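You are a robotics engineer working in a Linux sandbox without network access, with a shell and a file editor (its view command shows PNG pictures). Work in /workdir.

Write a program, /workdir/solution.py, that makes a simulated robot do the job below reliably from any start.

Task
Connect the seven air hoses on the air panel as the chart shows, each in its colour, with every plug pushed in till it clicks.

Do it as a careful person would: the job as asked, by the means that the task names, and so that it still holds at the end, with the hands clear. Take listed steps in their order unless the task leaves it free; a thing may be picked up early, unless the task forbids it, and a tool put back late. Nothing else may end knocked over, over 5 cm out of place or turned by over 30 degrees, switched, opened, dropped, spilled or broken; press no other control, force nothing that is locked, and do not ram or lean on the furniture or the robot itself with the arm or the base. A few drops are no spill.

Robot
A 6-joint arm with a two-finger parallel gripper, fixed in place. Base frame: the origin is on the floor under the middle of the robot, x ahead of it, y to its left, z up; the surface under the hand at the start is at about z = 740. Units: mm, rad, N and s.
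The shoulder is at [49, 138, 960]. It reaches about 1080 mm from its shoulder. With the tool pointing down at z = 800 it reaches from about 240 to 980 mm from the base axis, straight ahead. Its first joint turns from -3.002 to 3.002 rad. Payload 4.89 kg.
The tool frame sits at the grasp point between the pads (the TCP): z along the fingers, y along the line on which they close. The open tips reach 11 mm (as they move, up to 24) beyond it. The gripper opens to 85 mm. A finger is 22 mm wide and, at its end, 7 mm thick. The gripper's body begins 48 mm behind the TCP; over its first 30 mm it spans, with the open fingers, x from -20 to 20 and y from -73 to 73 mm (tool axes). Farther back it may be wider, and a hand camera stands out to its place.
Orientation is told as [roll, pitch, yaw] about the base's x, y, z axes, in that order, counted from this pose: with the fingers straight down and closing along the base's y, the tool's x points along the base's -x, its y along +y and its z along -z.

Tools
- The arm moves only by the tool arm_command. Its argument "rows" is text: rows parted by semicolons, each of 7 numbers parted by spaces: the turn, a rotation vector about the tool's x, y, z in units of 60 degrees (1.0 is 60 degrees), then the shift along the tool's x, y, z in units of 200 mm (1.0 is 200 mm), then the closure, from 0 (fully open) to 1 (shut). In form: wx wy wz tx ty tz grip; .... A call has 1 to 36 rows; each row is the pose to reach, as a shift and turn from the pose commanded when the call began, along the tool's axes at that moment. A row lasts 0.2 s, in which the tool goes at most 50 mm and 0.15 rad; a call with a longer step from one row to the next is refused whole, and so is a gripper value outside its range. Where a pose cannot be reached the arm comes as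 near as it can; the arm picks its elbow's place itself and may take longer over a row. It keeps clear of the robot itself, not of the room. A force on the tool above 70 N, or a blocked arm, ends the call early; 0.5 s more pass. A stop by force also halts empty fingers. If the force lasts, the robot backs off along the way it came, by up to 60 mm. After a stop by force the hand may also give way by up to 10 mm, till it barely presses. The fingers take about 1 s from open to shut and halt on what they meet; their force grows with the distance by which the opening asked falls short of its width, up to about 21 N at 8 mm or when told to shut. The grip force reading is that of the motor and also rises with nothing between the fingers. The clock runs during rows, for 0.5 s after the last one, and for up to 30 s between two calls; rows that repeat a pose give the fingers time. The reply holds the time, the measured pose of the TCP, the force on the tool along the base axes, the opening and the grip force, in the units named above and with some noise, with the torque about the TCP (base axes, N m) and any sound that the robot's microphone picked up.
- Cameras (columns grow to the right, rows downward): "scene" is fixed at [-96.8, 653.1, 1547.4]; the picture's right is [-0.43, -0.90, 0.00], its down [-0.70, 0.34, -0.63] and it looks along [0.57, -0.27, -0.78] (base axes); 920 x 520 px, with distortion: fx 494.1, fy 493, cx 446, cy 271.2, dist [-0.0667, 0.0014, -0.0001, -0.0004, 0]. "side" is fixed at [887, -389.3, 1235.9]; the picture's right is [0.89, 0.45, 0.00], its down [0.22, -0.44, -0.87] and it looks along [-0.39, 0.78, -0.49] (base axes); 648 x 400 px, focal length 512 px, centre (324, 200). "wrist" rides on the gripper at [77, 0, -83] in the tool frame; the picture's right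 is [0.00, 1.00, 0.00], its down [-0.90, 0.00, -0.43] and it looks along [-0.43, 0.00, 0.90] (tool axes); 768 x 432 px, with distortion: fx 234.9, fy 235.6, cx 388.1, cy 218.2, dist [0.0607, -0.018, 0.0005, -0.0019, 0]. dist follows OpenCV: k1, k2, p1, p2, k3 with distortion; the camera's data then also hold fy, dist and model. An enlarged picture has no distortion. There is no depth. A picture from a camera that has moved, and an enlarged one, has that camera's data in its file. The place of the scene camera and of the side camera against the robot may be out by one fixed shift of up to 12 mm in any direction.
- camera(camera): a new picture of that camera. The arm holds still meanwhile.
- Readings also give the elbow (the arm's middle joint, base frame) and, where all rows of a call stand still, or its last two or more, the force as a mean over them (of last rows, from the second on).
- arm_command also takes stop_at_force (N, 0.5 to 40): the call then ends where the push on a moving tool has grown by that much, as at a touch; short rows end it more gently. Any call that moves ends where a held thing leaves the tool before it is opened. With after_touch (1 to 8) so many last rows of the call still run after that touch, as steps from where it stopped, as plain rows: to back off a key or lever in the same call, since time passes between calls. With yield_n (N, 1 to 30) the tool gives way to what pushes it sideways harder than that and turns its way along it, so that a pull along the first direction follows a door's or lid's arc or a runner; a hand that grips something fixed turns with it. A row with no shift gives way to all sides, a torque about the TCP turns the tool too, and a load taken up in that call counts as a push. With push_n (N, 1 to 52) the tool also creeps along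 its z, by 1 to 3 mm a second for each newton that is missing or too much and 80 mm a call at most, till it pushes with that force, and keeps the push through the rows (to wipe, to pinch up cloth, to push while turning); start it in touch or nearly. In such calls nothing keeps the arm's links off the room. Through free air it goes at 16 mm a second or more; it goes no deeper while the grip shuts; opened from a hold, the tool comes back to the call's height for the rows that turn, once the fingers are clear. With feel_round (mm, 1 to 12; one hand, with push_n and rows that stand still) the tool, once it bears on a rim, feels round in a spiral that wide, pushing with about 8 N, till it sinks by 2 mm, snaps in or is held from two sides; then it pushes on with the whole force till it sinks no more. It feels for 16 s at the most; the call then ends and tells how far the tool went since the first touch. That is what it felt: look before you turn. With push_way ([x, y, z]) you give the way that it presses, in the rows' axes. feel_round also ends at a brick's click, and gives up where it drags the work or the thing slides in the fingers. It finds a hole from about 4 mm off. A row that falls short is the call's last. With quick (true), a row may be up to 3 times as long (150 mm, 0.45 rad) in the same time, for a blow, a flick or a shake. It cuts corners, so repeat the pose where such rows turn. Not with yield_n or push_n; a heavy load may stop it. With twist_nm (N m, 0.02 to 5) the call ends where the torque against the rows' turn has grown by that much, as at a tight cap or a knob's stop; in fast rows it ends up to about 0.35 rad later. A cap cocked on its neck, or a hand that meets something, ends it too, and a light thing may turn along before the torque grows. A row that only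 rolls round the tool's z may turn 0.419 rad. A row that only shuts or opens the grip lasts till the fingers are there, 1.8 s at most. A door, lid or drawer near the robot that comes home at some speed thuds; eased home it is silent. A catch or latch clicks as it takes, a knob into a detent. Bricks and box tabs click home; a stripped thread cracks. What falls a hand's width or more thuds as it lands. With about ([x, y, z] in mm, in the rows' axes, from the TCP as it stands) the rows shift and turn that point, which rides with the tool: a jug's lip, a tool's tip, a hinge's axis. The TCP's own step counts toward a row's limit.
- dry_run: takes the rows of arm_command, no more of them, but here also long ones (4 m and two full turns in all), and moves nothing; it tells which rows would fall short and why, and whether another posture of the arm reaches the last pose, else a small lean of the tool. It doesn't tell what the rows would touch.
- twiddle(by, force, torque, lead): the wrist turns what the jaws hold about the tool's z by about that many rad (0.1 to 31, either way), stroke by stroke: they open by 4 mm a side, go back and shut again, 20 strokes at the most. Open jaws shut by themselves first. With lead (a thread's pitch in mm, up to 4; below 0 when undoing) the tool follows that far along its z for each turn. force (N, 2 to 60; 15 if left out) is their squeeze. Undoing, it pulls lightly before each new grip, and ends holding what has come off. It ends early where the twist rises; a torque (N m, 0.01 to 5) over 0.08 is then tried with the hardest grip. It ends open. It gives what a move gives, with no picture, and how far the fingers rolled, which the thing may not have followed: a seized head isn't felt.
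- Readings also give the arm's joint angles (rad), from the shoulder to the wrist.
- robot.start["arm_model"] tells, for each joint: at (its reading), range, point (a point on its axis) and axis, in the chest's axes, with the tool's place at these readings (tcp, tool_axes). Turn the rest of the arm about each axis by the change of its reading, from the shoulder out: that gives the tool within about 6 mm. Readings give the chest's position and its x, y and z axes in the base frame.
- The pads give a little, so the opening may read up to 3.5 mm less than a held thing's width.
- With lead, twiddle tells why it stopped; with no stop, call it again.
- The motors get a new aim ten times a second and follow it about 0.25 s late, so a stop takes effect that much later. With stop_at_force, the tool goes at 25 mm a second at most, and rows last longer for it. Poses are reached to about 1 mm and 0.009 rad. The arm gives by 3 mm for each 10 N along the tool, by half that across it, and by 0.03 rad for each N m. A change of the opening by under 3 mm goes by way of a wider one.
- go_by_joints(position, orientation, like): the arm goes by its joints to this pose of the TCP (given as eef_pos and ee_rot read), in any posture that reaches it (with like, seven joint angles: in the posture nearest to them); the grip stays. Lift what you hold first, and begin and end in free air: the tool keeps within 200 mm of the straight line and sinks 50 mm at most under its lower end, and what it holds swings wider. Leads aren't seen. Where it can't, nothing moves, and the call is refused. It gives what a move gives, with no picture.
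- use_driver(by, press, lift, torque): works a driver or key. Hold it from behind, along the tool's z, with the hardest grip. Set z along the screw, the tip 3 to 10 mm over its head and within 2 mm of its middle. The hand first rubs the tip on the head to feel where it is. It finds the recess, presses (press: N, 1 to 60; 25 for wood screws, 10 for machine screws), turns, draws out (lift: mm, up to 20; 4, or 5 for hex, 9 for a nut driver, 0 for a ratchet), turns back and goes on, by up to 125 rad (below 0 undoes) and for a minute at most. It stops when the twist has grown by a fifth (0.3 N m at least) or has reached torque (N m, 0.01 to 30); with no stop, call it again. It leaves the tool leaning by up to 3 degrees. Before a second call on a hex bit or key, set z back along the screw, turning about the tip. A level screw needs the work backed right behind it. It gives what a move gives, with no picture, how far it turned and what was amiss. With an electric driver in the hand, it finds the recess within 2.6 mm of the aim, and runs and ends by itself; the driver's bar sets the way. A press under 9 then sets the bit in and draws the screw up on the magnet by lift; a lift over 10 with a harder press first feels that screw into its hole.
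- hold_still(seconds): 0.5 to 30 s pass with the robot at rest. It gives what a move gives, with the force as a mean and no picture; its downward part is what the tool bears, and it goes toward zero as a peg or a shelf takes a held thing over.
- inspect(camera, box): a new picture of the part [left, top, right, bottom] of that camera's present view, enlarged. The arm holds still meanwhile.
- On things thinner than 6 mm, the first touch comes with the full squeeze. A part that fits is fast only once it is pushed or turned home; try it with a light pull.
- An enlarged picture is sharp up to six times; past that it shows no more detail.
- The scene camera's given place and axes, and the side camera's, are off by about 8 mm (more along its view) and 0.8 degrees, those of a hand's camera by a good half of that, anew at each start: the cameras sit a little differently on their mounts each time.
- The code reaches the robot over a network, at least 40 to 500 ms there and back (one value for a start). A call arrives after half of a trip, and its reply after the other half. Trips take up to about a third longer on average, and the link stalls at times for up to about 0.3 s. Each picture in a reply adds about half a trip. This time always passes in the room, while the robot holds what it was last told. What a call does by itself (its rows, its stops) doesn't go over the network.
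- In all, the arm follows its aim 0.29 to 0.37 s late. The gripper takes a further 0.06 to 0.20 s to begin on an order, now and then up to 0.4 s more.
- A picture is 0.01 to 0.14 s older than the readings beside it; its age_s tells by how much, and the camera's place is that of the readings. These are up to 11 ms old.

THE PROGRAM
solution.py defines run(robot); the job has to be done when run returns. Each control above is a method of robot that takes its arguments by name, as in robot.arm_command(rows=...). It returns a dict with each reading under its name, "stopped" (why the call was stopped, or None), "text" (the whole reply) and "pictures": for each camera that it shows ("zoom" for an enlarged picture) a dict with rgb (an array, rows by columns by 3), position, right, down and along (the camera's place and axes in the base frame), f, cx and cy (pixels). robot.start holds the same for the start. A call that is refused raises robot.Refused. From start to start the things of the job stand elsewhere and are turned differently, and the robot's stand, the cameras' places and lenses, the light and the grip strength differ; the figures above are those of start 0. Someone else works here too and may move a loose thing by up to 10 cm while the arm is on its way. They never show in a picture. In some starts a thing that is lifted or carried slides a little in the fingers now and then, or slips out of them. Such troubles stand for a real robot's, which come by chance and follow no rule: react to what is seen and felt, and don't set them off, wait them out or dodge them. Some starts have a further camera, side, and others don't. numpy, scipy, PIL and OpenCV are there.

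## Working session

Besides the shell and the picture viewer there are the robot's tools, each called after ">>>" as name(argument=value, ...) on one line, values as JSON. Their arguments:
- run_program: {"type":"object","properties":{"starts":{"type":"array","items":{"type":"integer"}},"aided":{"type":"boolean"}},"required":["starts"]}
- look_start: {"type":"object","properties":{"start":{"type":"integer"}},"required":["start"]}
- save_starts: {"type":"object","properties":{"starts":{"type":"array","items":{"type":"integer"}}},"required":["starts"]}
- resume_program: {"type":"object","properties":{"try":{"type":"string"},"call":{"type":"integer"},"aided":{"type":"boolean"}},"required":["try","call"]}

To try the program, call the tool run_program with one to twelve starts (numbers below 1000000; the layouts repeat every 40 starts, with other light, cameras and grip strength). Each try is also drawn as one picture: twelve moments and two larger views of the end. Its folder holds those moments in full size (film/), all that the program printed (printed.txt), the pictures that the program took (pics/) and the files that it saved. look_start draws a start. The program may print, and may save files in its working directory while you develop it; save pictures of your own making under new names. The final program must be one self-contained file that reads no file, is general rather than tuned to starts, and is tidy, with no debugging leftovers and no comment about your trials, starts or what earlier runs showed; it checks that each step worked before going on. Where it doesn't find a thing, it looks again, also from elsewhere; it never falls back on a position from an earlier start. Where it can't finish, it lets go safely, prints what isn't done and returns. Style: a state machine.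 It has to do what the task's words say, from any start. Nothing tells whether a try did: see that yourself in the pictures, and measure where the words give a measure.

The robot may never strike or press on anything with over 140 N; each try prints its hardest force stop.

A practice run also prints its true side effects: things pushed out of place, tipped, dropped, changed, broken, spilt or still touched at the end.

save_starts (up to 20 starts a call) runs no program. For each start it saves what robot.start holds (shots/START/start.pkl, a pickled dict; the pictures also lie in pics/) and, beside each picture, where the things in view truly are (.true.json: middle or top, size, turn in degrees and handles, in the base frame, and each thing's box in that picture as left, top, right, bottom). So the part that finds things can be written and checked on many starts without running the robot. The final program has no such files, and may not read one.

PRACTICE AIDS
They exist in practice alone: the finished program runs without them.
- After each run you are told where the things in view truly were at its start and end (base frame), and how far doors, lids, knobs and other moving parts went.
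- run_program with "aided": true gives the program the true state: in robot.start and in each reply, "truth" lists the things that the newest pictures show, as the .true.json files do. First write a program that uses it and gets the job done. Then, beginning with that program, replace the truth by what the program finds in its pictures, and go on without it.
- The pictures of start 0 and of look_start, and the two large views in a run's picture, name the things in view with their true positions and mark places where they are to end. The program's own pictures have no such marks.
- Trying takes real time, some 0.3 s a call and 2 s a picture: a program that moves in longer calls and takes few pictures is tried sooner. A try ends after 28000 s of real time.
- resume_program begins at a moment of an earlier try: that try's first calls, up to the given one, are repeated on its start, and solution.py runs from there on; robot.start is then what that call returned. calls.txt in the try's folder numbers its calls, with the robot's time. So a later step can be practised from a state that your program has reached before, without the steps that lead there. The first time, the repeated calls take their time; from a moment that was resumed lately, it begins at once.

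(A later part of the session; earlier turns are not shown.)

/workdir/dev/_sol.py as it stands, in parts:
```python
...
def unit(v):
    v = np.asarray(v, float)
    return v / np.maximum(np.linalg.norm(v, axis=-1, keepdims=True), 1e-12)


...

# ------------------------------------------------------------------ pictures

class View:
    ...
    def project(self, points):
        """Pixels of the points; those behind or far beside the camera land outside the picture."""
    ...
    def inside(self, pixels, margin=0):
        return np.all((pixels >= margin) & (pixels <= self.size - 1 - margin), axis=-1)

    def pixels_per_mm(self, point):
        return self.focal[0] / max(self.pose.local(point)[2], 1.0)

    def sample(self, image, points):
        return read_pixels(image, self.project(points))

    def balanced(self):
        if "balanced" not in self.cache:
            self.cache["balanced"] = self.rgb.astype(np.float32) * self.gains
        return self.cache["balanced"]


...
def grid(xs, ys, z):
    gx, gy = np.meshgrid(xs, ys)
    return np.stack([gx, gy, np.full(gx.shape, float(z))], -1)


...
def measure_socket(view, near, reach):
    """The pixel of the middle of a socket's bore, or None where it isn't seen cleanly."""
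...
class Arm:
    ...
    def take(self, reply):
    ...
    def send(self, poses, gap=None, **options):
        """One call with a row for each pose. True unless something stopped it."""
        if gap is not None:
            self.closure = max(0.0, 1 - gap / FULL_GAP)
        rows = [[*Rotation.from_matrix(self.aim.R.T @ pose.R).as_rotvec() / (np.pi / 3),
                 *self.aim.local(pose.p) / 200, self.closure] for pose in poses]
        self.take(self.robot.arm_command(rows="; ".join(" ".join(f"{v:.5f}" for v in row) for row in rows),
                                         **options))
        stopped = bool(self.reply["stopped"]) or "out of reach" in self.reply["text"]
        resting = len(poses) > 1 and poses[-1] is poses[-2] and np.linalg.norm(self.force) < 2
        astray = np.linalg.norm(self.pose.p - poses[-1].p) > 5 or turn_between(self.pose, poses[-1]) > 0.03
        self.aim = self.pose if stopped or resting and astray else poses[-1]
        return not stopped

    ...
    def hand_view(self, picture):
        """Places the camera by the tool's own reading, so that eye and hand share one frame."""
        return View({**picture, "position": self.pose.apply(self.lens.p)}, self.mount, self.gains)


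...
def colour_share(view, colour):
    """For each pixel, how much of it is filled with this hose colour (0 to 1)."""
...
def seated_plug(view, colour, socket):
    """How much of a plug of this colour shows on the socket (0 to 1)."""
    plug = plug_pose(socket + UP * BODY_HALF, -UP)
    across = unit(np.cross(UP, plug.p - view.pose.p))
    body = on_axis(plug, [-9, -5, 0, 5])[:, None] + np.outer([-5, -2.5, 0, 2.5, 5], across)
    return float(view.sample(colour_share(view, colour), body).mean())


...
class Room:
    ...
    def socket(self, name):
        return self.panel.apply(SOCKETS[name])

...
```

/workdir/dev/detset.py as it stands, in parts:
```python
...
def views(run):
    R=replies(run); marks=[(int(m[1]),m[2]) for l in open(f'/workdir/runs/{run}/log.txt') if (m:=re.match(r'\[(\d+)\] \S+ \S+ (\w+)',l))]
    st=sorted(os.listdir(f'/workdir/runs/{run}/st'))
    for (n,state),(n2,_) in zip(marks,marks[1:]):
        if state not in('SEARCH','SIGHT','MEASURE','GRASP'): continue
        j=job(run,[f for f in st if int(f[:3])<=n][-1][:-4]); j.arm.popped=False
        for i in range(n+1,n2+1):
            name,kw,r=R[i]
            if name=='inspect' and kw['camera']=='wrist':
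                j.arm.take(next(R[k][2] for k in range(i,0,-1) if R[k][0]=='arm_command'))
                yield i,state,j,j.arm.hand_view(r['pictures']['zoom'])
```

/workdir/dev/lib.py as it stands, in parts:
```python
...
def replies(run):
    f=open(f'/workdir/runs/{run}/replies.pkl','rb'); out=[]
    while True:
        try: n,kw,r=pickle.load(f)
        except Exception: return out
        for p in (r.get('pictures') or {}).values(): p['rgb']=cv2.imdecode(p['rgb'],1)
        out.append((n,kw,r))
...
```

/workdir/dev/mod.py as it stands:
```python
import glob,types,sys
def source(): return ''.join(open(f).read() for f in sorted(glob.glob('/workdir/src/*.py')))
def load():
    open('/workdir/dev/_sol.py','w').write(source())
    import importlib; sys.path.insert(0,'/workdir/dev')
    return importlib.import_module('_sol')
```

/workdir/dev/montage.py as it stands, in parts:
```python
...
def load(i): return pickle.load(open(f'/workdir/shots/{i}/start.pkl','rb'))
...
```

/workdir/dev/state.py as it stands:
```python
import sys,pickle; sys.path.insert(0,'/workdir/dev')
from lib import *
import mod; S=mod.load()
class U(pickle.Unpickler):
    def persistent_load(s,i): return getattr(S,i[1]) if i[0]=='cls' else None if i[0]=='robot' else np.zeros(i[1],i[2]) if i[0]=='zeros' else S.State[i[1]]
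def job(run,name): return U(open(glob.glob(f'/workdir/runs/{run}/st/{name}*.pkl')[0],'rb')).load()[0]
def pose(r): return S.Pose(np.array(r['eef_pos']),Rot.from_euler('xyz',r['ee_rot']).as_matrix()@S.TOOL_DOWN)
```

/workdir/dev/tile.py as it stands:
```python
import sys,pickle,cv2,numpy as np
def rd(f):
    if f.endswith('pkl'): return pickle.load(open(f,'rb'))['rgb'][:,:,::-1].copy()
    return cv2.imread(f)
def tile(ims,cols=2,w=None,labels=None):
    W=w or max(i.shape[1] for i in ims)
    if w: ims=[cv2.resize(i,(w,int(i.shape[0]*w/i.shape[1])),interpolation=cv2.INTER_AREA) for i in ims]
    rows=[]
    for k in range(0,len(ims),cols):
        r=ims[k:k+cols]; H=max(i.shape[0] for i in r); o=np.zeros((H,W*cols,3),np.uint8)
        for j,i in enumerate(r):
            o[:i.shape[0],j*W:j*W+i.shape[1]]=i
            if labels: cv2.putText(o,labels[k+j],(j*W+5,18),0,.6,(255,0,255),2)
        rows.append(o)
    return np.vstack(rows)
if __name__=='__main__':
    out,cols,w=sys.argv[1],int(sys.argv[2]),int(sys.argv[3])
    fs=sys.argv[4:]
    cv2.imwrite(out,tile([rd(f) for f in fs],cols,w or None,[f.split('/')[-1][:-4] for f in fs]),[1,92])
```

```bash
cd /workdir && cat src/e_room.py src/f_plan.py
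```

```text
# ------------------------------------------------------------------ keeping clear of things

@dataclass(eq=False)
class Link:
    """A hose as the chart asks for it; `free` is where a loose plug of it was last known to lie."""
    number: str
    letter: str
    colour: str
    free: np.ndarray = None


class Room:
    """The bench, the panel, the chart and the hoses plugged in so far."""

    def __init__(self, panel):
        self.panel, self.chart = panel, None
        self.links, self.plugged = [], set()
        self.rebuild()

    def seated(self, link):
        return [name for name in (link.number, link.letter) if name in self.plugged]

    def half_joined(self):
        return [link for link in self.links if len(self.seated(link)) == 1]

    def rebuild(self, in_work=None):
        """Takes in the seated plugs and their hoses, but for the hose in work."""
        parts = [part[:5] for part in PANEL_PARTS]
        for name, (u, v, top) in SOCKETS.items():
            parts.append((u - RING_RADIUS, u + RING_RADIUS, v - RING_RADIUS, v + RING_RADIUS, top))
            if name in self.plugged:
                parts.append((u - 7.5, u + 7.5, v - 7.5, v + 7.5, top + BODY_HALF + FERRULE_END))
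        self.boxes = np.array(parts, float)
        t = np.linspace(0, 1, 31)[:, None]
        hoses = [np.full((1, 3), 1e5)]
        for link in self.links:
            ends = [self.outlet(name) for name in self.seated(link)]
            if len(ends) == 2:
                rise = np.sqrt(HOSE_LENGTH ** 2 - ((ends[1] - ends[0]) ** 2).sum()) * 0.44
                hoses.append(ends[0] + (ends[1] - ends[0]) * t * t * (3 - 2 * t) + UP * rise * 4 * t * (1 - t))
            elif ends and link is not in_work:
                hoses.append(ends[0] + (link.free - ends[0]) * t + UP * 100 * t * (1 - t) ** 2)
        self.hoses = cKDTree(np.concatenate(hoses))

    def socket(self, name):
        return self.panel.apply(SOCKETS[name])

    def outlet(self, name):
        """Where the hose leaves a plug seated in this socket."""
        return self.socket(name) + UP * (BODY_HALF + FERRULE_END)

    def beside_boxes(self, points):
        u, v, z = self.panel.local(points).T[:, :, None]
        u0, u1, v0, v1, top = self.boxes.T
        return np.maximum(u0 - u, u - u1), np.maximum(v0 - v, v - v1), z - top

    def surface(self, points):
        """The height of whatever is under the points."""
        du, dv, _ = self.beside_boxes(np.reshape(points, (-1, 3)))
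        return self.panel.p[2] + np.where((du < 0) & (dv < 0), self.boxes[:, 4], 0).max(1)

    def resting_place(self, origin, ray, height):
        """Where the ray comes down to this height above the panel or the bench."""
        places = origin + np.outer((self.panel.p[2] + height + np.arange(54, -1, -1) - origin[2]) / ray[2], ray)
        return places[np.argmax(places[:, 2] - height <= self.surface(places) + 1e-6)]

    def height_above(self, plug):
        """How far a plug's body and nose are from resting on what is under the nose."""
        dip = abs(plug.R[2, 2])
        lowest = plug.p[2] - max(BODY_RADIUS + 11 * dip, 4.3 + 23 * dip)
        return lowest - self.surface(on_axis(plug, [0, 10, 20])).min()

    def chart_distance(self, points):
        if self.chart is None:
            return np.full(len(points), np.inf)
        x, y, z = self.chart.local(points).T
        return np.max([np.abs(x) - CHART_HALF_WIDTH, y - CHART_DEPTH, z - CHART_HEIGHT * np.cos(CHART_LEAN),
                       z * np.sin(CHART_LEAN) - y * np.cos(CHART_LEAN)], axis=0)

    def clearances(self, spheres):
        """Each sphere's distance from anything solid, and from the arching hoses."""
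        points, radii = spheres[:, :3], spheres[:, 3]
        solid = np.minimum(points[:, 2] - self.panel.p[2], self.chart_distance(points))
        low = solid - radii < 150
        if low.any():
            gaps = np.array(self.beside_boxes(points[low]))
            boxes = np.linalg.norm(np.maximum(gaps, 0), axis=0) + np.minimum(gaps.max(0), 0)
            solid[low] = np.minimum(solid[low], boxes.min(1))
        return solid - radii, np.minimum(self.hoses.query(points)[0] - radii - 2.5, 1e3)


# ------------------------------------------------------------------ planning

RETREAT = 45.0
LANDING_ROW = -240.0
# The hand's ways while it lays a hose out, slack or taut: the shares left of the distance, the height and the tilt.
SLACK_PATH = [(1, 1.15, 1), (1, 1, 1), (0.72, 0.9, 1), (0.5, 0.65, 0.9), (0.33, 0.33, 0.6), (0.2, 0.08, 0.25),
              (0.1, 0.02, 0), (0, 0, 0)]
TAUT_PATH = [(1, 1.15, 1), (1, 1, 1), (0.78, 0.92, 1), (0.4, 0.53, 0.7), (0.08, 0.14, 0.1), (0, 0, 0)]
GRASP_ROLLS = np.radians([0, 8, -8, 12, -12, 16, -16, 24, -24, 40, -40, 60, -60, 90, -90, 135, -135, 180])
# Angles between the tool and the plug's nose, in degrees, each with what speaks against it.
NUMBER_SLANTS = {45: 0.0, 40: 1.0, 49: 1.5, 34: 3.0}
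LETTER_SLANTS = {61: 0.0, 55: 0.7, 48: 1.5, 40: 3.0}
STEEPEST_PLUGGING = np.radians(70)
# The least that the fingers must reach past a plug's axis to push it home.
FIRM_BITE = 5.0
MOVING_SLANTS = {90: 0.0, 75: 0.5, 105: 0.5, 120: 1.5, 135: 2.5}
HOSE_SLANTS = {90: 0.0, 70: 1.0, 110: 1.0, 130: 2.5}
# Openings of the fingers, each with what speaks against it; below EMPTY_GAP they hold nothing.
PLUG_GAPS, HOSE_GAPS, EMPTY_GAP = {32: 0.0, 24: 2.0, 21: 5.0}, {18: 0.0, 12: 2.0}, 0.8


@dataclass
class Grasp:
    """A way to take a plug, or its hose `overhang` behind it; `plug` is the pose of the piece gripped.

    `bite` is how far the fingers reach past its axis, `crowding` the share of their tips that meet other things.
    """
    plug: Pose
    pose: Pose
    gap: float
    bite: float
    cost: float
    crowding: float = 0.0
    overhang: float = 0.0
    plugs_in: bool = False

    def stand_off(self, distance=45.0):
        return self.pose.shifted(-self.pose.R[:, 2] * distance)


@dataclass
class Hold:
    """A plug in the hand: its pose in the tool frame, and the socket its hose's other end is in.

    With an `overhang` the hand has the hose that far behind the plug, and the pose is that of the piece held.
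    """
    plug: Pose
    tether: str = None
    overhang: float = 0.0

    @property
    def length(self):
        """How much hose there is between the hand and the other plug."""
        return HOSE_LENGTH - max(0.0, self.overhang - 11)

    def felt_in(self, gap):
        """Whether the fingers' opening is that of what they should hold."""
        return EMPTY_GAP < gap < 12.5 if self.overhang else 12.8 < gap < 18

    def tool_pose(self, middle, nose, side):
        """The tool pose that has the plug at `middle`, pointing along `nose`, the hand toward `side`."""
        R = axes_from(nose, side) @ axes_from(self.plug.R[:, 2], -UP).T
        return Pose(middle - R @ self.plug.p, R)

    def dangling_tip(self, pose):
        """Where the nose of the other plug hangs while the hose hangs free."""
        plug = pose.carrying(self.plug)
        nose, hand = plug.R[:, 2], plug.R[:, 0]
        return plug.p - level(37 * nose + 27 * hand) - UP * (self.length + 28 + 56 * min(0.0, nose[2]))


class Planner:
    """Chooses poses and paths that the arm reaches and that touch nothing."""

    def __init__(self, arm, room):
        self.arm, self.room = arm, room

    def clearance(self, pose, gap, load=(), spare=14.0):
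        """The least distance from solid things and from hoses; far below zero if out of reach."""
        links = self.arm.kinematics.links(pose, spare)
        if links is None:
            return -1e3, -1e3
        hand = hand_spheres(round(gap))
        solid, soft = self.room.clearances(np.r_[np.c_[pose.apply(hand[:, :3]), hand[:, 3]], links,
                                                 np.reshape(load, (-1, 4))])
        return solid.min(), soft.min()

    def reaches(self, poses):
        return all(self.arm.kinematics.links(pose, 6.0) is not None for pose in self.arm.trace(poses, 25, 0.15))

    def path_cost(self, poses, gap, hold=None, dangling=False):
        """Grows with a path's length and with its nearness to hoses; infinite if it can't be taken."""
        path = self.arm.trace(poses, 25, 0.15)
        reached = [self.arm.kinematics.links(pose, 3.0) is not None for pose in path]
        first = int(np.argmax(reached))
        if first > 4 or not all(reached[first:]):
            return np.inf
        path = path[first:]
        done = np.cumsum([0] + [np.linalg.norm(b.p - a.p) + 100 * turn_between(a, b) for a, b in zip(path, path[1:])])
        cost, solids = done[-1], []
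        for pose in path:
            load = []
            if hold:
                plug = pose.carrying(hold.plug)
                drooping = plug.p + (plug.R[:, 2] - UP) * 0.7 * hold.overhang
                load = [(*point, 6) for point in (*on_axis(plug, [-16, 19]), drooping)]
                if dangling:
                    tip = hold.dangling_tip(pose)
                    load += [(*(tip + UP * z), 22) for z in range(22, 260, 40)]
                    cost += max(0.0, BENCH_FRONT + 90 - self.room.panel.local(tip)[1])
                if hold.tether:
                    cost += 40 * max(0.0, self.hose_needed(hold.tether, plug) - hold.length + 25)
            solid, soft = self.clearance(pose, gap, load, spare=3.0)
            solids.append(solid)
            cost += (12 if dangling else 3) * max(0.0, 35 - soft) + 30 * max(0.0, 5 - soft)
        needed = np.minimum(15, np.minimum(solids[0] + 0.2 * done, solids[-1] + 0.2 * (done[-1] - done)))
        return cost if np.all(np.array(solids) >= needed - 1) else np.inf

    def hose_needed(self, tether, plug):
        """About how much hose it takes to reach from a seated plug to this one without pulling."""
        start, end = self.room.outlet(tether), on_axis(plug, [-FERRULE_END])[0]
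        bends = np.array([angle_between(UP, end - start), angle_between(plug.R[:, 2], end - start)])
        return np.linalg.norm(end - start) + 16 * (bends - np.sin(bends)).sum()

    def route(self, goal, gap, hold=None, dangling=False):
        """The poses to pass on the way to the goal, or None."""
        start, panel = self.arm.aim, self.room.panel

        def raised(pose, height, front):
            pull = max(0.0, panel.local(pose.p)[1] - front)
            return pose.shifted(UP * max(0.0, height - pose.p[2]) - panel.R[:, 1] * pull)

        def length(poses):
            return sum(np.linalg.norm(b.p - a.p) for a, b in zip([start] + poses, poses))

        if self.arm.kinematics.links(goal, 3.0) is None:
            return None
        options, level_with = [[goal]], max(start.p[2], goal.p[2])
        for front, rise in itertools.product((np.inf, -130, -200, -250), (0, 50, 100, 160, 240)):
            options.append([raised(start, level_with + rise, front), raised(goal, level_with + rise, front), goal])
        best, least = None, np.inf
        for poses in sorted(options, key=length):
            if length(poses) < least - 150 and (cost := self.path_cost([start] + poses, gap, hold, dangling)) < least:
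                best, least = poses, cost
        if best is None:
            costed = ((self.path_cost([start] + poses, gap, hold, dangling), poses) for poses in self.detours(goal))
            clear = list(itertools.islice((option for option in costed if np.isfinite(option[0])), 5))
            best = min(clear, key=lambda option: option[0])[1] if clear else None
        return best

    def detours(self, goal):
        """Ways to the goal through a pose beside the straight line, ever farther from it."""
        start, draw = self.arm.aim, np.random.default_rng(0).uniform
        for spread in np.linspace(0.4, 1.2, 250):
            middle = self.arm.between(start, goal, draw(0.25, 0.75))
            place = middle.p + spread * draw([-150, -150, -30], [150, 150, 200])
            via = self.arm.kinematics.rolled(place, unit(middle.R[:, 2] + spread * draw(-0.6, 0.6, 3) - UP * 0.2),
                                             self.arm.kinematics.roll(middle))
            if self.arm.kinematics.links(via) is not None:
                yield [start.shifted(UP * draw(0, 60)), via, goal.shifted(UP * draw(0, 60)), goal]

    def viewpoints(self, target, distance, zenith, bearing=-np.pi / 2):
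        """Tool poses to look at the target from, the nearest to the wish first."""
        changes = itertools.product((0, 50, 110), np.radians([0, 12, -12, 25]), np.radians([0, -30, 30, -60, 60]))
        for farther, lower, aside in sorted(changes, key=lambda c: c[0] / 200 + abs(c[1]) + abs(c[2]) / 2):
            pose = self.arm.looking_at(target, distance + farther, self.room.panel.yaw + bearing + aside,
                                       min(zenith + lower, 1.15))
            if min(self.clearance(pose, FULL_GAP)) > 25:
                yield pose

    def grasp(self, plug, views, slants, gaps=PLUG_GAPS):
        """The best way to take the plug with the tool at one of these angles to its nose, or None."""
        nose, options, best = plug.R[:, 2], [], None
        for (slant, extra), roll, side in itertools.product(slants.items(), GRASP_ROLLS, (1, -1)):
            top = turn(nose, roll) @ axes_from(nose, UP + [1e-6, 0, 0])[:, 0]
            slant = side * np.radians(slant)
            R = axes_from(nose, top) @ plug_in_hand(slant, 0).R.T
            if R[2, 2] < -0.4 and (side > 0 or slant < -STEEPEST_PLUGGING):
                options.append((extra + 25 * abs(R[2, 1]) + abs(roll) + (side < 0), len(options), slant, R))
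        for base, _, slant, R in sorted(options):
            if best is not None and base >= best.cost:
                break
            for gap, narrow in gaps.items():
                if grasp := self.deepest_grasp(plug, slant, R, gap):
                    grasp.crowding = self.crowding(grasp, views)
                    grasp.cost += base + narrow + 30 * grasp.crowding
                    if best is None or grasp.cost < best.cost:
                        best = grasp
        return best

    def deepest_grasp(self, plug, slant, R, gap):
        """Slides the fingers down over the plug as far as there is room."""
        for bite in np.arange(10, FIRM_BITE - 0.1 if abs(slant) < STEEPEST_PLUGGING else 0.9, -0.5):
            shallow = 0.4 * (10 - bite) + (3.0 if gap in PLUG_GAPS else 0.5) * max(0.0, 4.5 - bite)
            grasp = Grasp(plug, Pose(plug.p - R @ plug_in_hand(slant, bite).p, R), gap, bite, shallow)
            solid, soft = self.clearance(grasp.pose, gap, spare=14.0 if gap > 22 else 8.0)
            if solid < -bite:
                return None
            if solid >= (1.3 if gap in PLUG_GAPS else 0.0):
                away, away_soft = self.clearance(grasp.stand_off(), gap, spare=6.0)
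                grasp.cost += 0.15 * max(0.0, 20 - min(soft, away_soft)) + max(0.0, -min(soft, away_soft))
                return grasp if away > 4 else None
        return None

    def crowding(self, grasp, views):
        """The share of the fingertips' area that would come down on what all views show as a hose or a plug."""
        across = np.r_[-7:0:2, 1:8:2]
        across = across + np.sign(across) * grasp.gap / 2
        way = grasp.pose.apply([grid(np.arange(-10, 11, 5), across, FINGER_TIP - back) for back in (0, 3, 6, 10, 15)])
        filled = np.min([view.sample(clutter(view, self.room), way) for view in views], axis=0)
        return float((filled.max(0) if len(views) > 1 else filled[1]).mean())

    def hose_grasp(self, seen, colour):
        """The best way to take the hose a little behind its plug, or None."""
        points, options = trace_hose(seen, colour), []
        for k in range(2, len(points) - 1, 2):
            piece = plug_pose(points[k], points[k - 1] - points[k + 1])
            if grasp := self.grasp(piece, seen.views, HOSE_SLANTS, HOSE_GAPS):
                grasp.overhang = TRACE_START + k * TRACE_STEP
                options.append(grasp)
        return min(options, key=lambda grasp: grasp.cost + grasp.overhang / 15, default=None)

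    def lifting(self, hold):
        """The poses that lift a plug till the rest of its hose hangs free, or None."""
        start, panel = self.arm.aim, self.room.panel
        plug = start.carrying(hold.plug)
        changes = itertools.product((0, -70, 70, -140, 140), (0, -70, 70, -140, 140, -210, -280), (0, 0.5, -0.5),
                                    (0, 0.7, -0.3))
        for du, dv, swing, dip in sorted(changes, key=lambda c: np.hypot(1.5 * c[0], c[1]) + 90 * np.abs(c[2:]).sum()):
            aside = panel.R @ [du, dv, 0]
            nose = heading(azimuth(plug.R[:, 2]) + swing) * np.cos(dip) - UP * np.sin(dip)
            top = hold.tool_pose(plug.p + aside + UP * (hold.length + 85), nose, UP)
            if self.arm.kinematics.links(top) is None or panel.local(plug.p + aside)[1] < min(
                    BENCH_FRONT + 50, panel.local(plug.p)[1] - 1):
                continue
            poses = [start.shifted(UP * 20 + aside / 14), top]
            if np.isfinite(self.path_cost(poses, self.arm.gap, hold)):
                return poses
        return None

    def laying(self, hold, landing, goal, tilt, shape):
        """Poses that set the dangling plug down on `landing` and draw the hose out till the tool is at the goal.

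        At first the hand is tilted about the held plug by the rotation vector `tilt`.
        """
        middle = goal.apply(hold.plug.p)

        def tilted(share):
            R = turn(tilt, share)
            return Pose(middle + R @ (goal.p - middle), R @ goal.R)

        start = landing - hold.dangling_tip(tilted(1))
        return [tilted(share).shifted(level(start) * out + UP * start[2] * height) for out, height, share in shape]

    def drawing_out(self, hold, landing, goal, nose):
        """Poses that lay the hose out taut, with the hand tilted no more than the arm's reach asks for, or None."""
        for tilt in (0.0, 0.4, 0.7, 0.95):
            path = self.laying(hold, landing, goal, nose * tilt, TAUT_PATH)
            if self.arm.kinematics.links(path[0], 20) is not None and np.isfinite(
                    self.path_cost(path, self.arm.gap, hold)):
                return path
        return None

    def landing(self, link):
        """Where to lay a hose's free plug: in front of the panel, to the left of those already there."""
        panel = self.room.panel
        places = [panel.local(other.free) for other in self.room.half_joined()]
        taken = [u for u, v, _ in places if v < LANDING_ROW + 90]
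        own = SOCKETS[link.number][0]
        return panel.apply([max(own - 75, min(own + 65, 130, *(u - 85 for u in taken))), LANDING_ROW, 0])

    def lean(self, hold, name):
        """What speaks against plugging into this socket with this hold, and the side the hand best leans to."""
        wish = np.radians(170 if name in NUMBERS else -90)
        best = (np.inf, None)
        reach = 170 if name in NUMBERS and str(int(name) - 1) in self.room.plugged else 70
        for change in sorted(np.radians(range(-reach, reach + 1, 10)), key=abs):
            if 10 * abs(change) >= best[0]:
                break
            side = heading(self.room.panel.yaw + wish + change)
            seated = hold.tool_pose(self.room.socket(name) + UP * BODY_HALF, -UP, side)
            solid, soft = np.min([self.clearance(pose, 24) for pose in
                                  (seated, seated.shifted(UP * 40), seated.shifted(-seated.R[:, 2] * RETREAT))], axis=0)
            cost = 10 * abs(change) + 3 * max(0.0, 1 - solid) + 0.2 * max(0.0, 15 - soft)
            if solid > -2 and cost < best[0]:
                best = (cost, side)
        return best

    def plugging_slants(self, name):
        """The slants with which the hand can plug into this socket, each with what speaks against it."""
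        slants = {}
        for slant, extra in (NUMBER_SLANTS if name in NUMBERS else LETTER_SLANTS).items():
            cost, side = self.lean(Hold(plug_in_hand(np.radians(slant), 6.0)), name)
            if side is not None:
                slants[slant] = extra + cost
        return slants


def plug_in_hand(slant, bite):
    """A plug's pose in the tool frame, with the fingers reaching `bite` past its axis and short of its nose."""
    frame = Pose(UP * FINGER_TIP, axes_from([np.sin(slant), 0, np.cos(slant)], -UP))
    return Pose(frame.apply([bite - FINGER_HALF_WIDTH * abs(np.cos(slant)), 0,
                             FINGER_HALF_WIDTH * abs(np.sin(slant)) - 8.5]), frame.R)


def work_order(links, plugged):
    """The links in the order of work, each once for every plug of it that isn't in yet.

    Links that cross form a group. Its numbers are plugged from right to left, so that the hand leans
    over empty sockets. Then come its letters, the farthest aside first, so that no hose has to
    swing round a plug that is already in.
    """
    def swing(link):
        return abs(SOCKETS[link.letter][0] - SOCKETS[link.number][0] - 30)

    order, group, rest = [], [], sorted(links, key=lambda link: link.number)
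    while rest:
        group.append(rest.pop())
        if all(other.letter < link.letter for other in rest for link in group):
            order += [link for link in group if link.number not in plugged]
            order += [link for link in sorted(group, key=swing, reverse=True) if link.letter not in plugged]
            group = []
    return order
```

```bash
cd /workdir && cat dev/mk.py | head -150; sed -n 1,75p src/a_geom.py
```

```text
import sys; sys.path.insert(0,'/workdir/dev'); import mod
opt=eval('dict(%s)'%(sys.argv[1] if len(sys.argv)>1 else ''))
src=mod.source(); i=src.find('\ndef run(robot):')
s=(src[:i] if i>0 else src)+open('/workdir/dev/hook.py').read()+'\nOPT=%r\n'%opt+open('/workdir/dev/x_run.py').read()
for f in sys.argv[2:]: s+=open(f).read()
open('/workdir/solution.py','w').write(s); compile(s,'solution.py','exec')
"""Connects the seven air hoses of the air panel as its chart shows.

Lengths are in mm, angles in rad, forces in N. The panel's frame has its origin on the bench
under socket 4, u along the numbered row (1 to 7), v toward the chart and z up.
"""
import itertools
from dataclasses import dataclass
from enum import Enum, auto
from functools import lru_cache

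import cv2
import numpy as np
from scipy.optimize import least_squares
from scipy.spatial import cKDTree
from scipy.spatial.transform import Rotation

# ------------------------------------------------------------------ the things of the job

BENCH_Z = 740.0
NUMBERS, LETTERS = "1234567", "ABCDEFG"
COLOURS = ("blue", "yellow", "red")
SOCKETS = {name: np.array([34.0 * (i - 3), 0.0, 49.3]) for i, name in enumerate(NUMBERS)}
SOCKETS.update({name: np.array([u, -106.0, 45.3])
                for name, u in zip(LETTERS, (-168.0, -126.0, -62.0, 30.0, 86.0, 124.0, 176.0))})
BORE_RADIUS, RING_RADIUS = 4.8, 9.5
PLATE_TOP, BENCH_FRONT = 10.0, -290.0
# Solid parts of the panel: u from, u to, v from, v to, height, brightness seen from above.
PANEL_PARTS = (
    (-200, 200, -204, 48, PLATE_TOP, 0.8), (-192, 192, -85, -18, 35, 1.0),
    (-148, 148, 0, 18, 32, 0.7), (-123, 123, -15, 42, 39, 0.8), (-116, 116, 17, 42, 52, 0.15),
    (-184, -110, -122, -90, 36, 0.25), (-178, -116, -180, -122, 36, 0.45),
    (-96, 44, -120, -92, 36, 0.55), (-76, -48, -120, -92, 36, 0.25), (16, 44, -120, -92, 36, 0.25),
    (71, 139, -140, -90, 36, 0.15), (80, 130, -178, -140, 30, 0.8),
    (163, 189, -119, -93, 36, 0.25), (169, 183, -168, -119, 30, 0.55))
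# Brass silencers and the orange nozzle, which look much like plugs.
LOOKALIKES = [(u, 9, 23) for u in (-142, -130, 130, 142)] + [(176, v, 23) for v in (-126, -140, -154)]

# A plug: a coloured hexagonal body between a steel nose and a steel ferrule, measured along its axis.
BODY_HALF, BODY_RADIUS, NOSE_TIP, FERRULE_END = 12.0, 7.0, 25.0, 22.0
PLUG_CORNERS = np.array([[radius * np.cos(a), radius * np.sin(a), side * along] for side in (-1, 1)
                         for radius, along in ((7.9, 11.1), (7.2, 11.8)) for a in np.radians(range(30, 390, 60))])
PLUG_ENDS = np.array([(16, 4.3), (19, 4.3), (22, 4.3), (-18, 5.8), (-22, 4.5), (-26, 4), (-31, 4)], float)
HOSE_LENGTH = 300.0
# The chart: a leaning board with a row of colour tiles and lines between two rows of nodes.
CHART_LEAN, CHART_HALF_WIDTH, CHART_HEIGHT, CHART_DEPTH = np.radians(30), 212.0, 303.0, 230.0
TILE_MIDDLES, TILE_HALF, TILE_ROW = 58.0 * np.arange(-3, 4), 27.0, 36.0
NUMBER_ROW, LETTER_ROW = 218.0, 124.0

UP = np.array([0.0, 0.0, 1.0])
TOOL_DOWN = np.diag([-1.0, 1.0, -1.0])


# ------------------------------------------------------------------ geometry

def unit(v):
    v = np.asarray(v, float)
    return v / np.maximum(np.linalg.norm(v, axis=-1, keepdims=True), 1e-12)


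def turn(axis, angle):
    return Rotation.from_rotvec(np.asarray(axis, float) * angle).as_matrix()


def heading(angle):
    return np.array([np.cos(angle), np.sin(angle), 0.0])


def level(v):
    return np.asarray(v, float) * [1, 1, 0]


def azimuth(v):
    return float(np.arctan2(v[1], v[0]))
```

```bash
cd /workdir && cat > /tmp/chk.py <<'EOF'
from state import *
import os,re,sys
from multiprocessing import Pool
def one(run):
    out=[]
    try: R=replies(run)
    except Exception as e: return out
    marks=[(int(m[1]),m[2]) for l in open(f'/workdir/runs/{run}/log.txt') if (m:=re.match(r'\[(\d+)\] \S+ \S+ (\w+)',l))]
    st=sorted(os.listdir(f'/workdir/runs/{run}/st'),key=lambda f:int(f.split('_')[0]))
    for (n,state),(n2,_) in zip(marks,marks[1:]):
        if state!='CHECK': continue
        j=job(run,[f for f in st if int(f.split('_')[0])<=n][-1][:-4]); j.arm.popped=False
        for i in range(n+1,n2+1):
            name,kw,r=R[i]
            if name=='inspect' and kw['camera']=='wrist':
                j.arm.take(next(R[k][2] for k in range(i,0,-1) if R[k][0]=='arm_command'))
                view=j.arm.hand_view(r['pictures']['zoom'])
                for link in j.room.links:
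                    for nm in (link.number,link.letter):
                        s=j.room.socket(nm)
                        if not view.inside(view.project(np.array([s,s+S.UP*25])),8*view.pixels_per_mm(s)).all(): continue
                        across=S.unit(np.cross(S.UP,s-view.pose.p))
                        share=S.colour_share(view,link.colour)
                        rows=[view.sample(share,s+S.UP*h+np.outer([-4,-2,0,2,4],across)).mean() for h in (-3,0,3,8,13,18,22)]
                        bore=s+S.grid([-1.5,0,1.5],[-1.5,0,1.5],0).reshape(-1,3)
                        light=view.sample(view.balanced(),bore).max(-1).mean()
                        c=view.project(s+S.UP*8); h=int(26*view.pixels_per_mm(s))
                        crop=cv2.resize(cv2.getRectSubPix(view.rgb.astype(np.uint8),(2*h,2*h),tuple(map(float,c))),(96,96))
                        out.append(dict(run=run,i=i,n=n,name=nm,colour=link.colour,plugged=nm in j.room.plugged,old=S.seated_plug(view,link.colour,s),rows=rows,light=light,
                                        hole=S.measure_socket(view,s,1.8) is not None,crop=crop))
    return out
runs=sorted(r for r in os.listdir('/workdir/runs') if r[:3]>='022' and os.path.exists(f'/workdir/runs/{r}/replies.pkl'))
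with Pool(4) as p: D=sum(p.map(one,runs),[])
pickle.dump(D,open('/tmp/chk.pkl','wb')); print(len(runs),len(D))
EOF
time dev/py /tmp/chk.py
```

```text
32 985
real	0m6.719s
user	0m11.057s
sys	0m1.689s
```

```bash
cd /workdir && cat > /tmp/chk2.py <<'EOF'
from state import *
from tile import tile
D=pickle.load(open('/tmp/chk.pkl','rb'))
P=[d for d in D if d['plugged']]; N=[d for d in D if not d['plugged']]
print(len(P),len(N))
for col in S.COLOURS:
    for nm,X in (('plugged',P),('empty',N)):
        X=[d for d in X if d['colour']==col]
        if X: print(col,nm,len(X),np.round(np.percentile([d['rows'] for d in X],[10,50,90],axis=0),2).tolist(),'hole',sum(d['hole'] for d in X),'light',np.round(np.percentile([d['light'] for d in X],[2,10,50,90])))
def foot(d): return np.mean(d['rows'][1:3])
odd=[d for d in P if d['hole'] or min(d['old'],foot(d))<0.6]
odd.sort(key=lambda d:(d['hole'],foot(d)))
print(len(odd))
ims=[];labs=[]
for d in odd:
    ims.append(cv2.resize(d['crop'][:,:,::-1],(125,125))); labs.append('%s %.1f %.1f%s'%(d['name'],d['old'],foot(d),'H'*d['hole']))
cv2.imwrite('/workdir/view/a.jpg',tile(ims,13,125,labs),[1,90])
EOF
dev/py /tmp/chk2.py
```

```text
848 137
blue plugged 349 [[0.0, 0.0, 0.0, 0.0, 0.0, 0.0, 0.0], [0.75, 1.0, 1.0, 1.0, 1.0, 0.99, 0.25], [1.0, 1.0, 1.0, 1.0, 1.0, 1.0, 0.82]] hole 32 light [ 12.  46. 103. 139.]
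blue empty 69 [[0.0, 0.0, 0.0, 0.0, 0.0, 0.0, 0.0], [0.0, 0.0, 0.0, 0.0, 0.0, 0.0, 0.0], [0.0, 0.0, 0.0, 0.0, 0.0, 0.0, 0.0]] hole 59 light [10. 12. 26. 70.]
yellow plugged 349 [[0.58, 0.41, 0.6, 0.6, 0.55, 0.35, 0.0], [1.0, 1.0, 1.0, 1.0, 1.0, 1.0, 0.23], [1.0, 1.0, 1.0, 1.0, 1.0, 1.0, 0.85]] hole 17 light [ 28.  87. 129. 164.]
yellow empty 67 [[0.24, 0.0, 0.09, 0.0, 0.0, 0.0, 0.0], [0.41, 0.0, 0.29, 0.0, 0.0, 0.0, 0.0], [1.0, 0.06, 0.85, 1.0, 0.0, 0.0, 0.0]] hole 54 light [10. 13. 31. 73.]
red plugged 150 [[0.0, 0.0, 0.0, 0.0, 0.0, 0.0, 0.0], [0.68, 1.0, 1.0, 1.0, 1.0, 0.98, 0.22], [1.0, 1.0, 1.0, 1.0, 1.0, 1.0, 0.78]] hole 22 light [ 15.  54. 114. 143.]
red empty 1 [[0.0, 0.0, 0.0, 0.0, 0.0, 0.0, 0.0], [0.0, 0.0, 0.0, 0.0, 0.0, 0.0, 0.0], [0.0, 0.0, 0.0, 0.0, 0.0, 0.0, 0.0]] hole 0 light [103. 103. 103. 103.]
184
```

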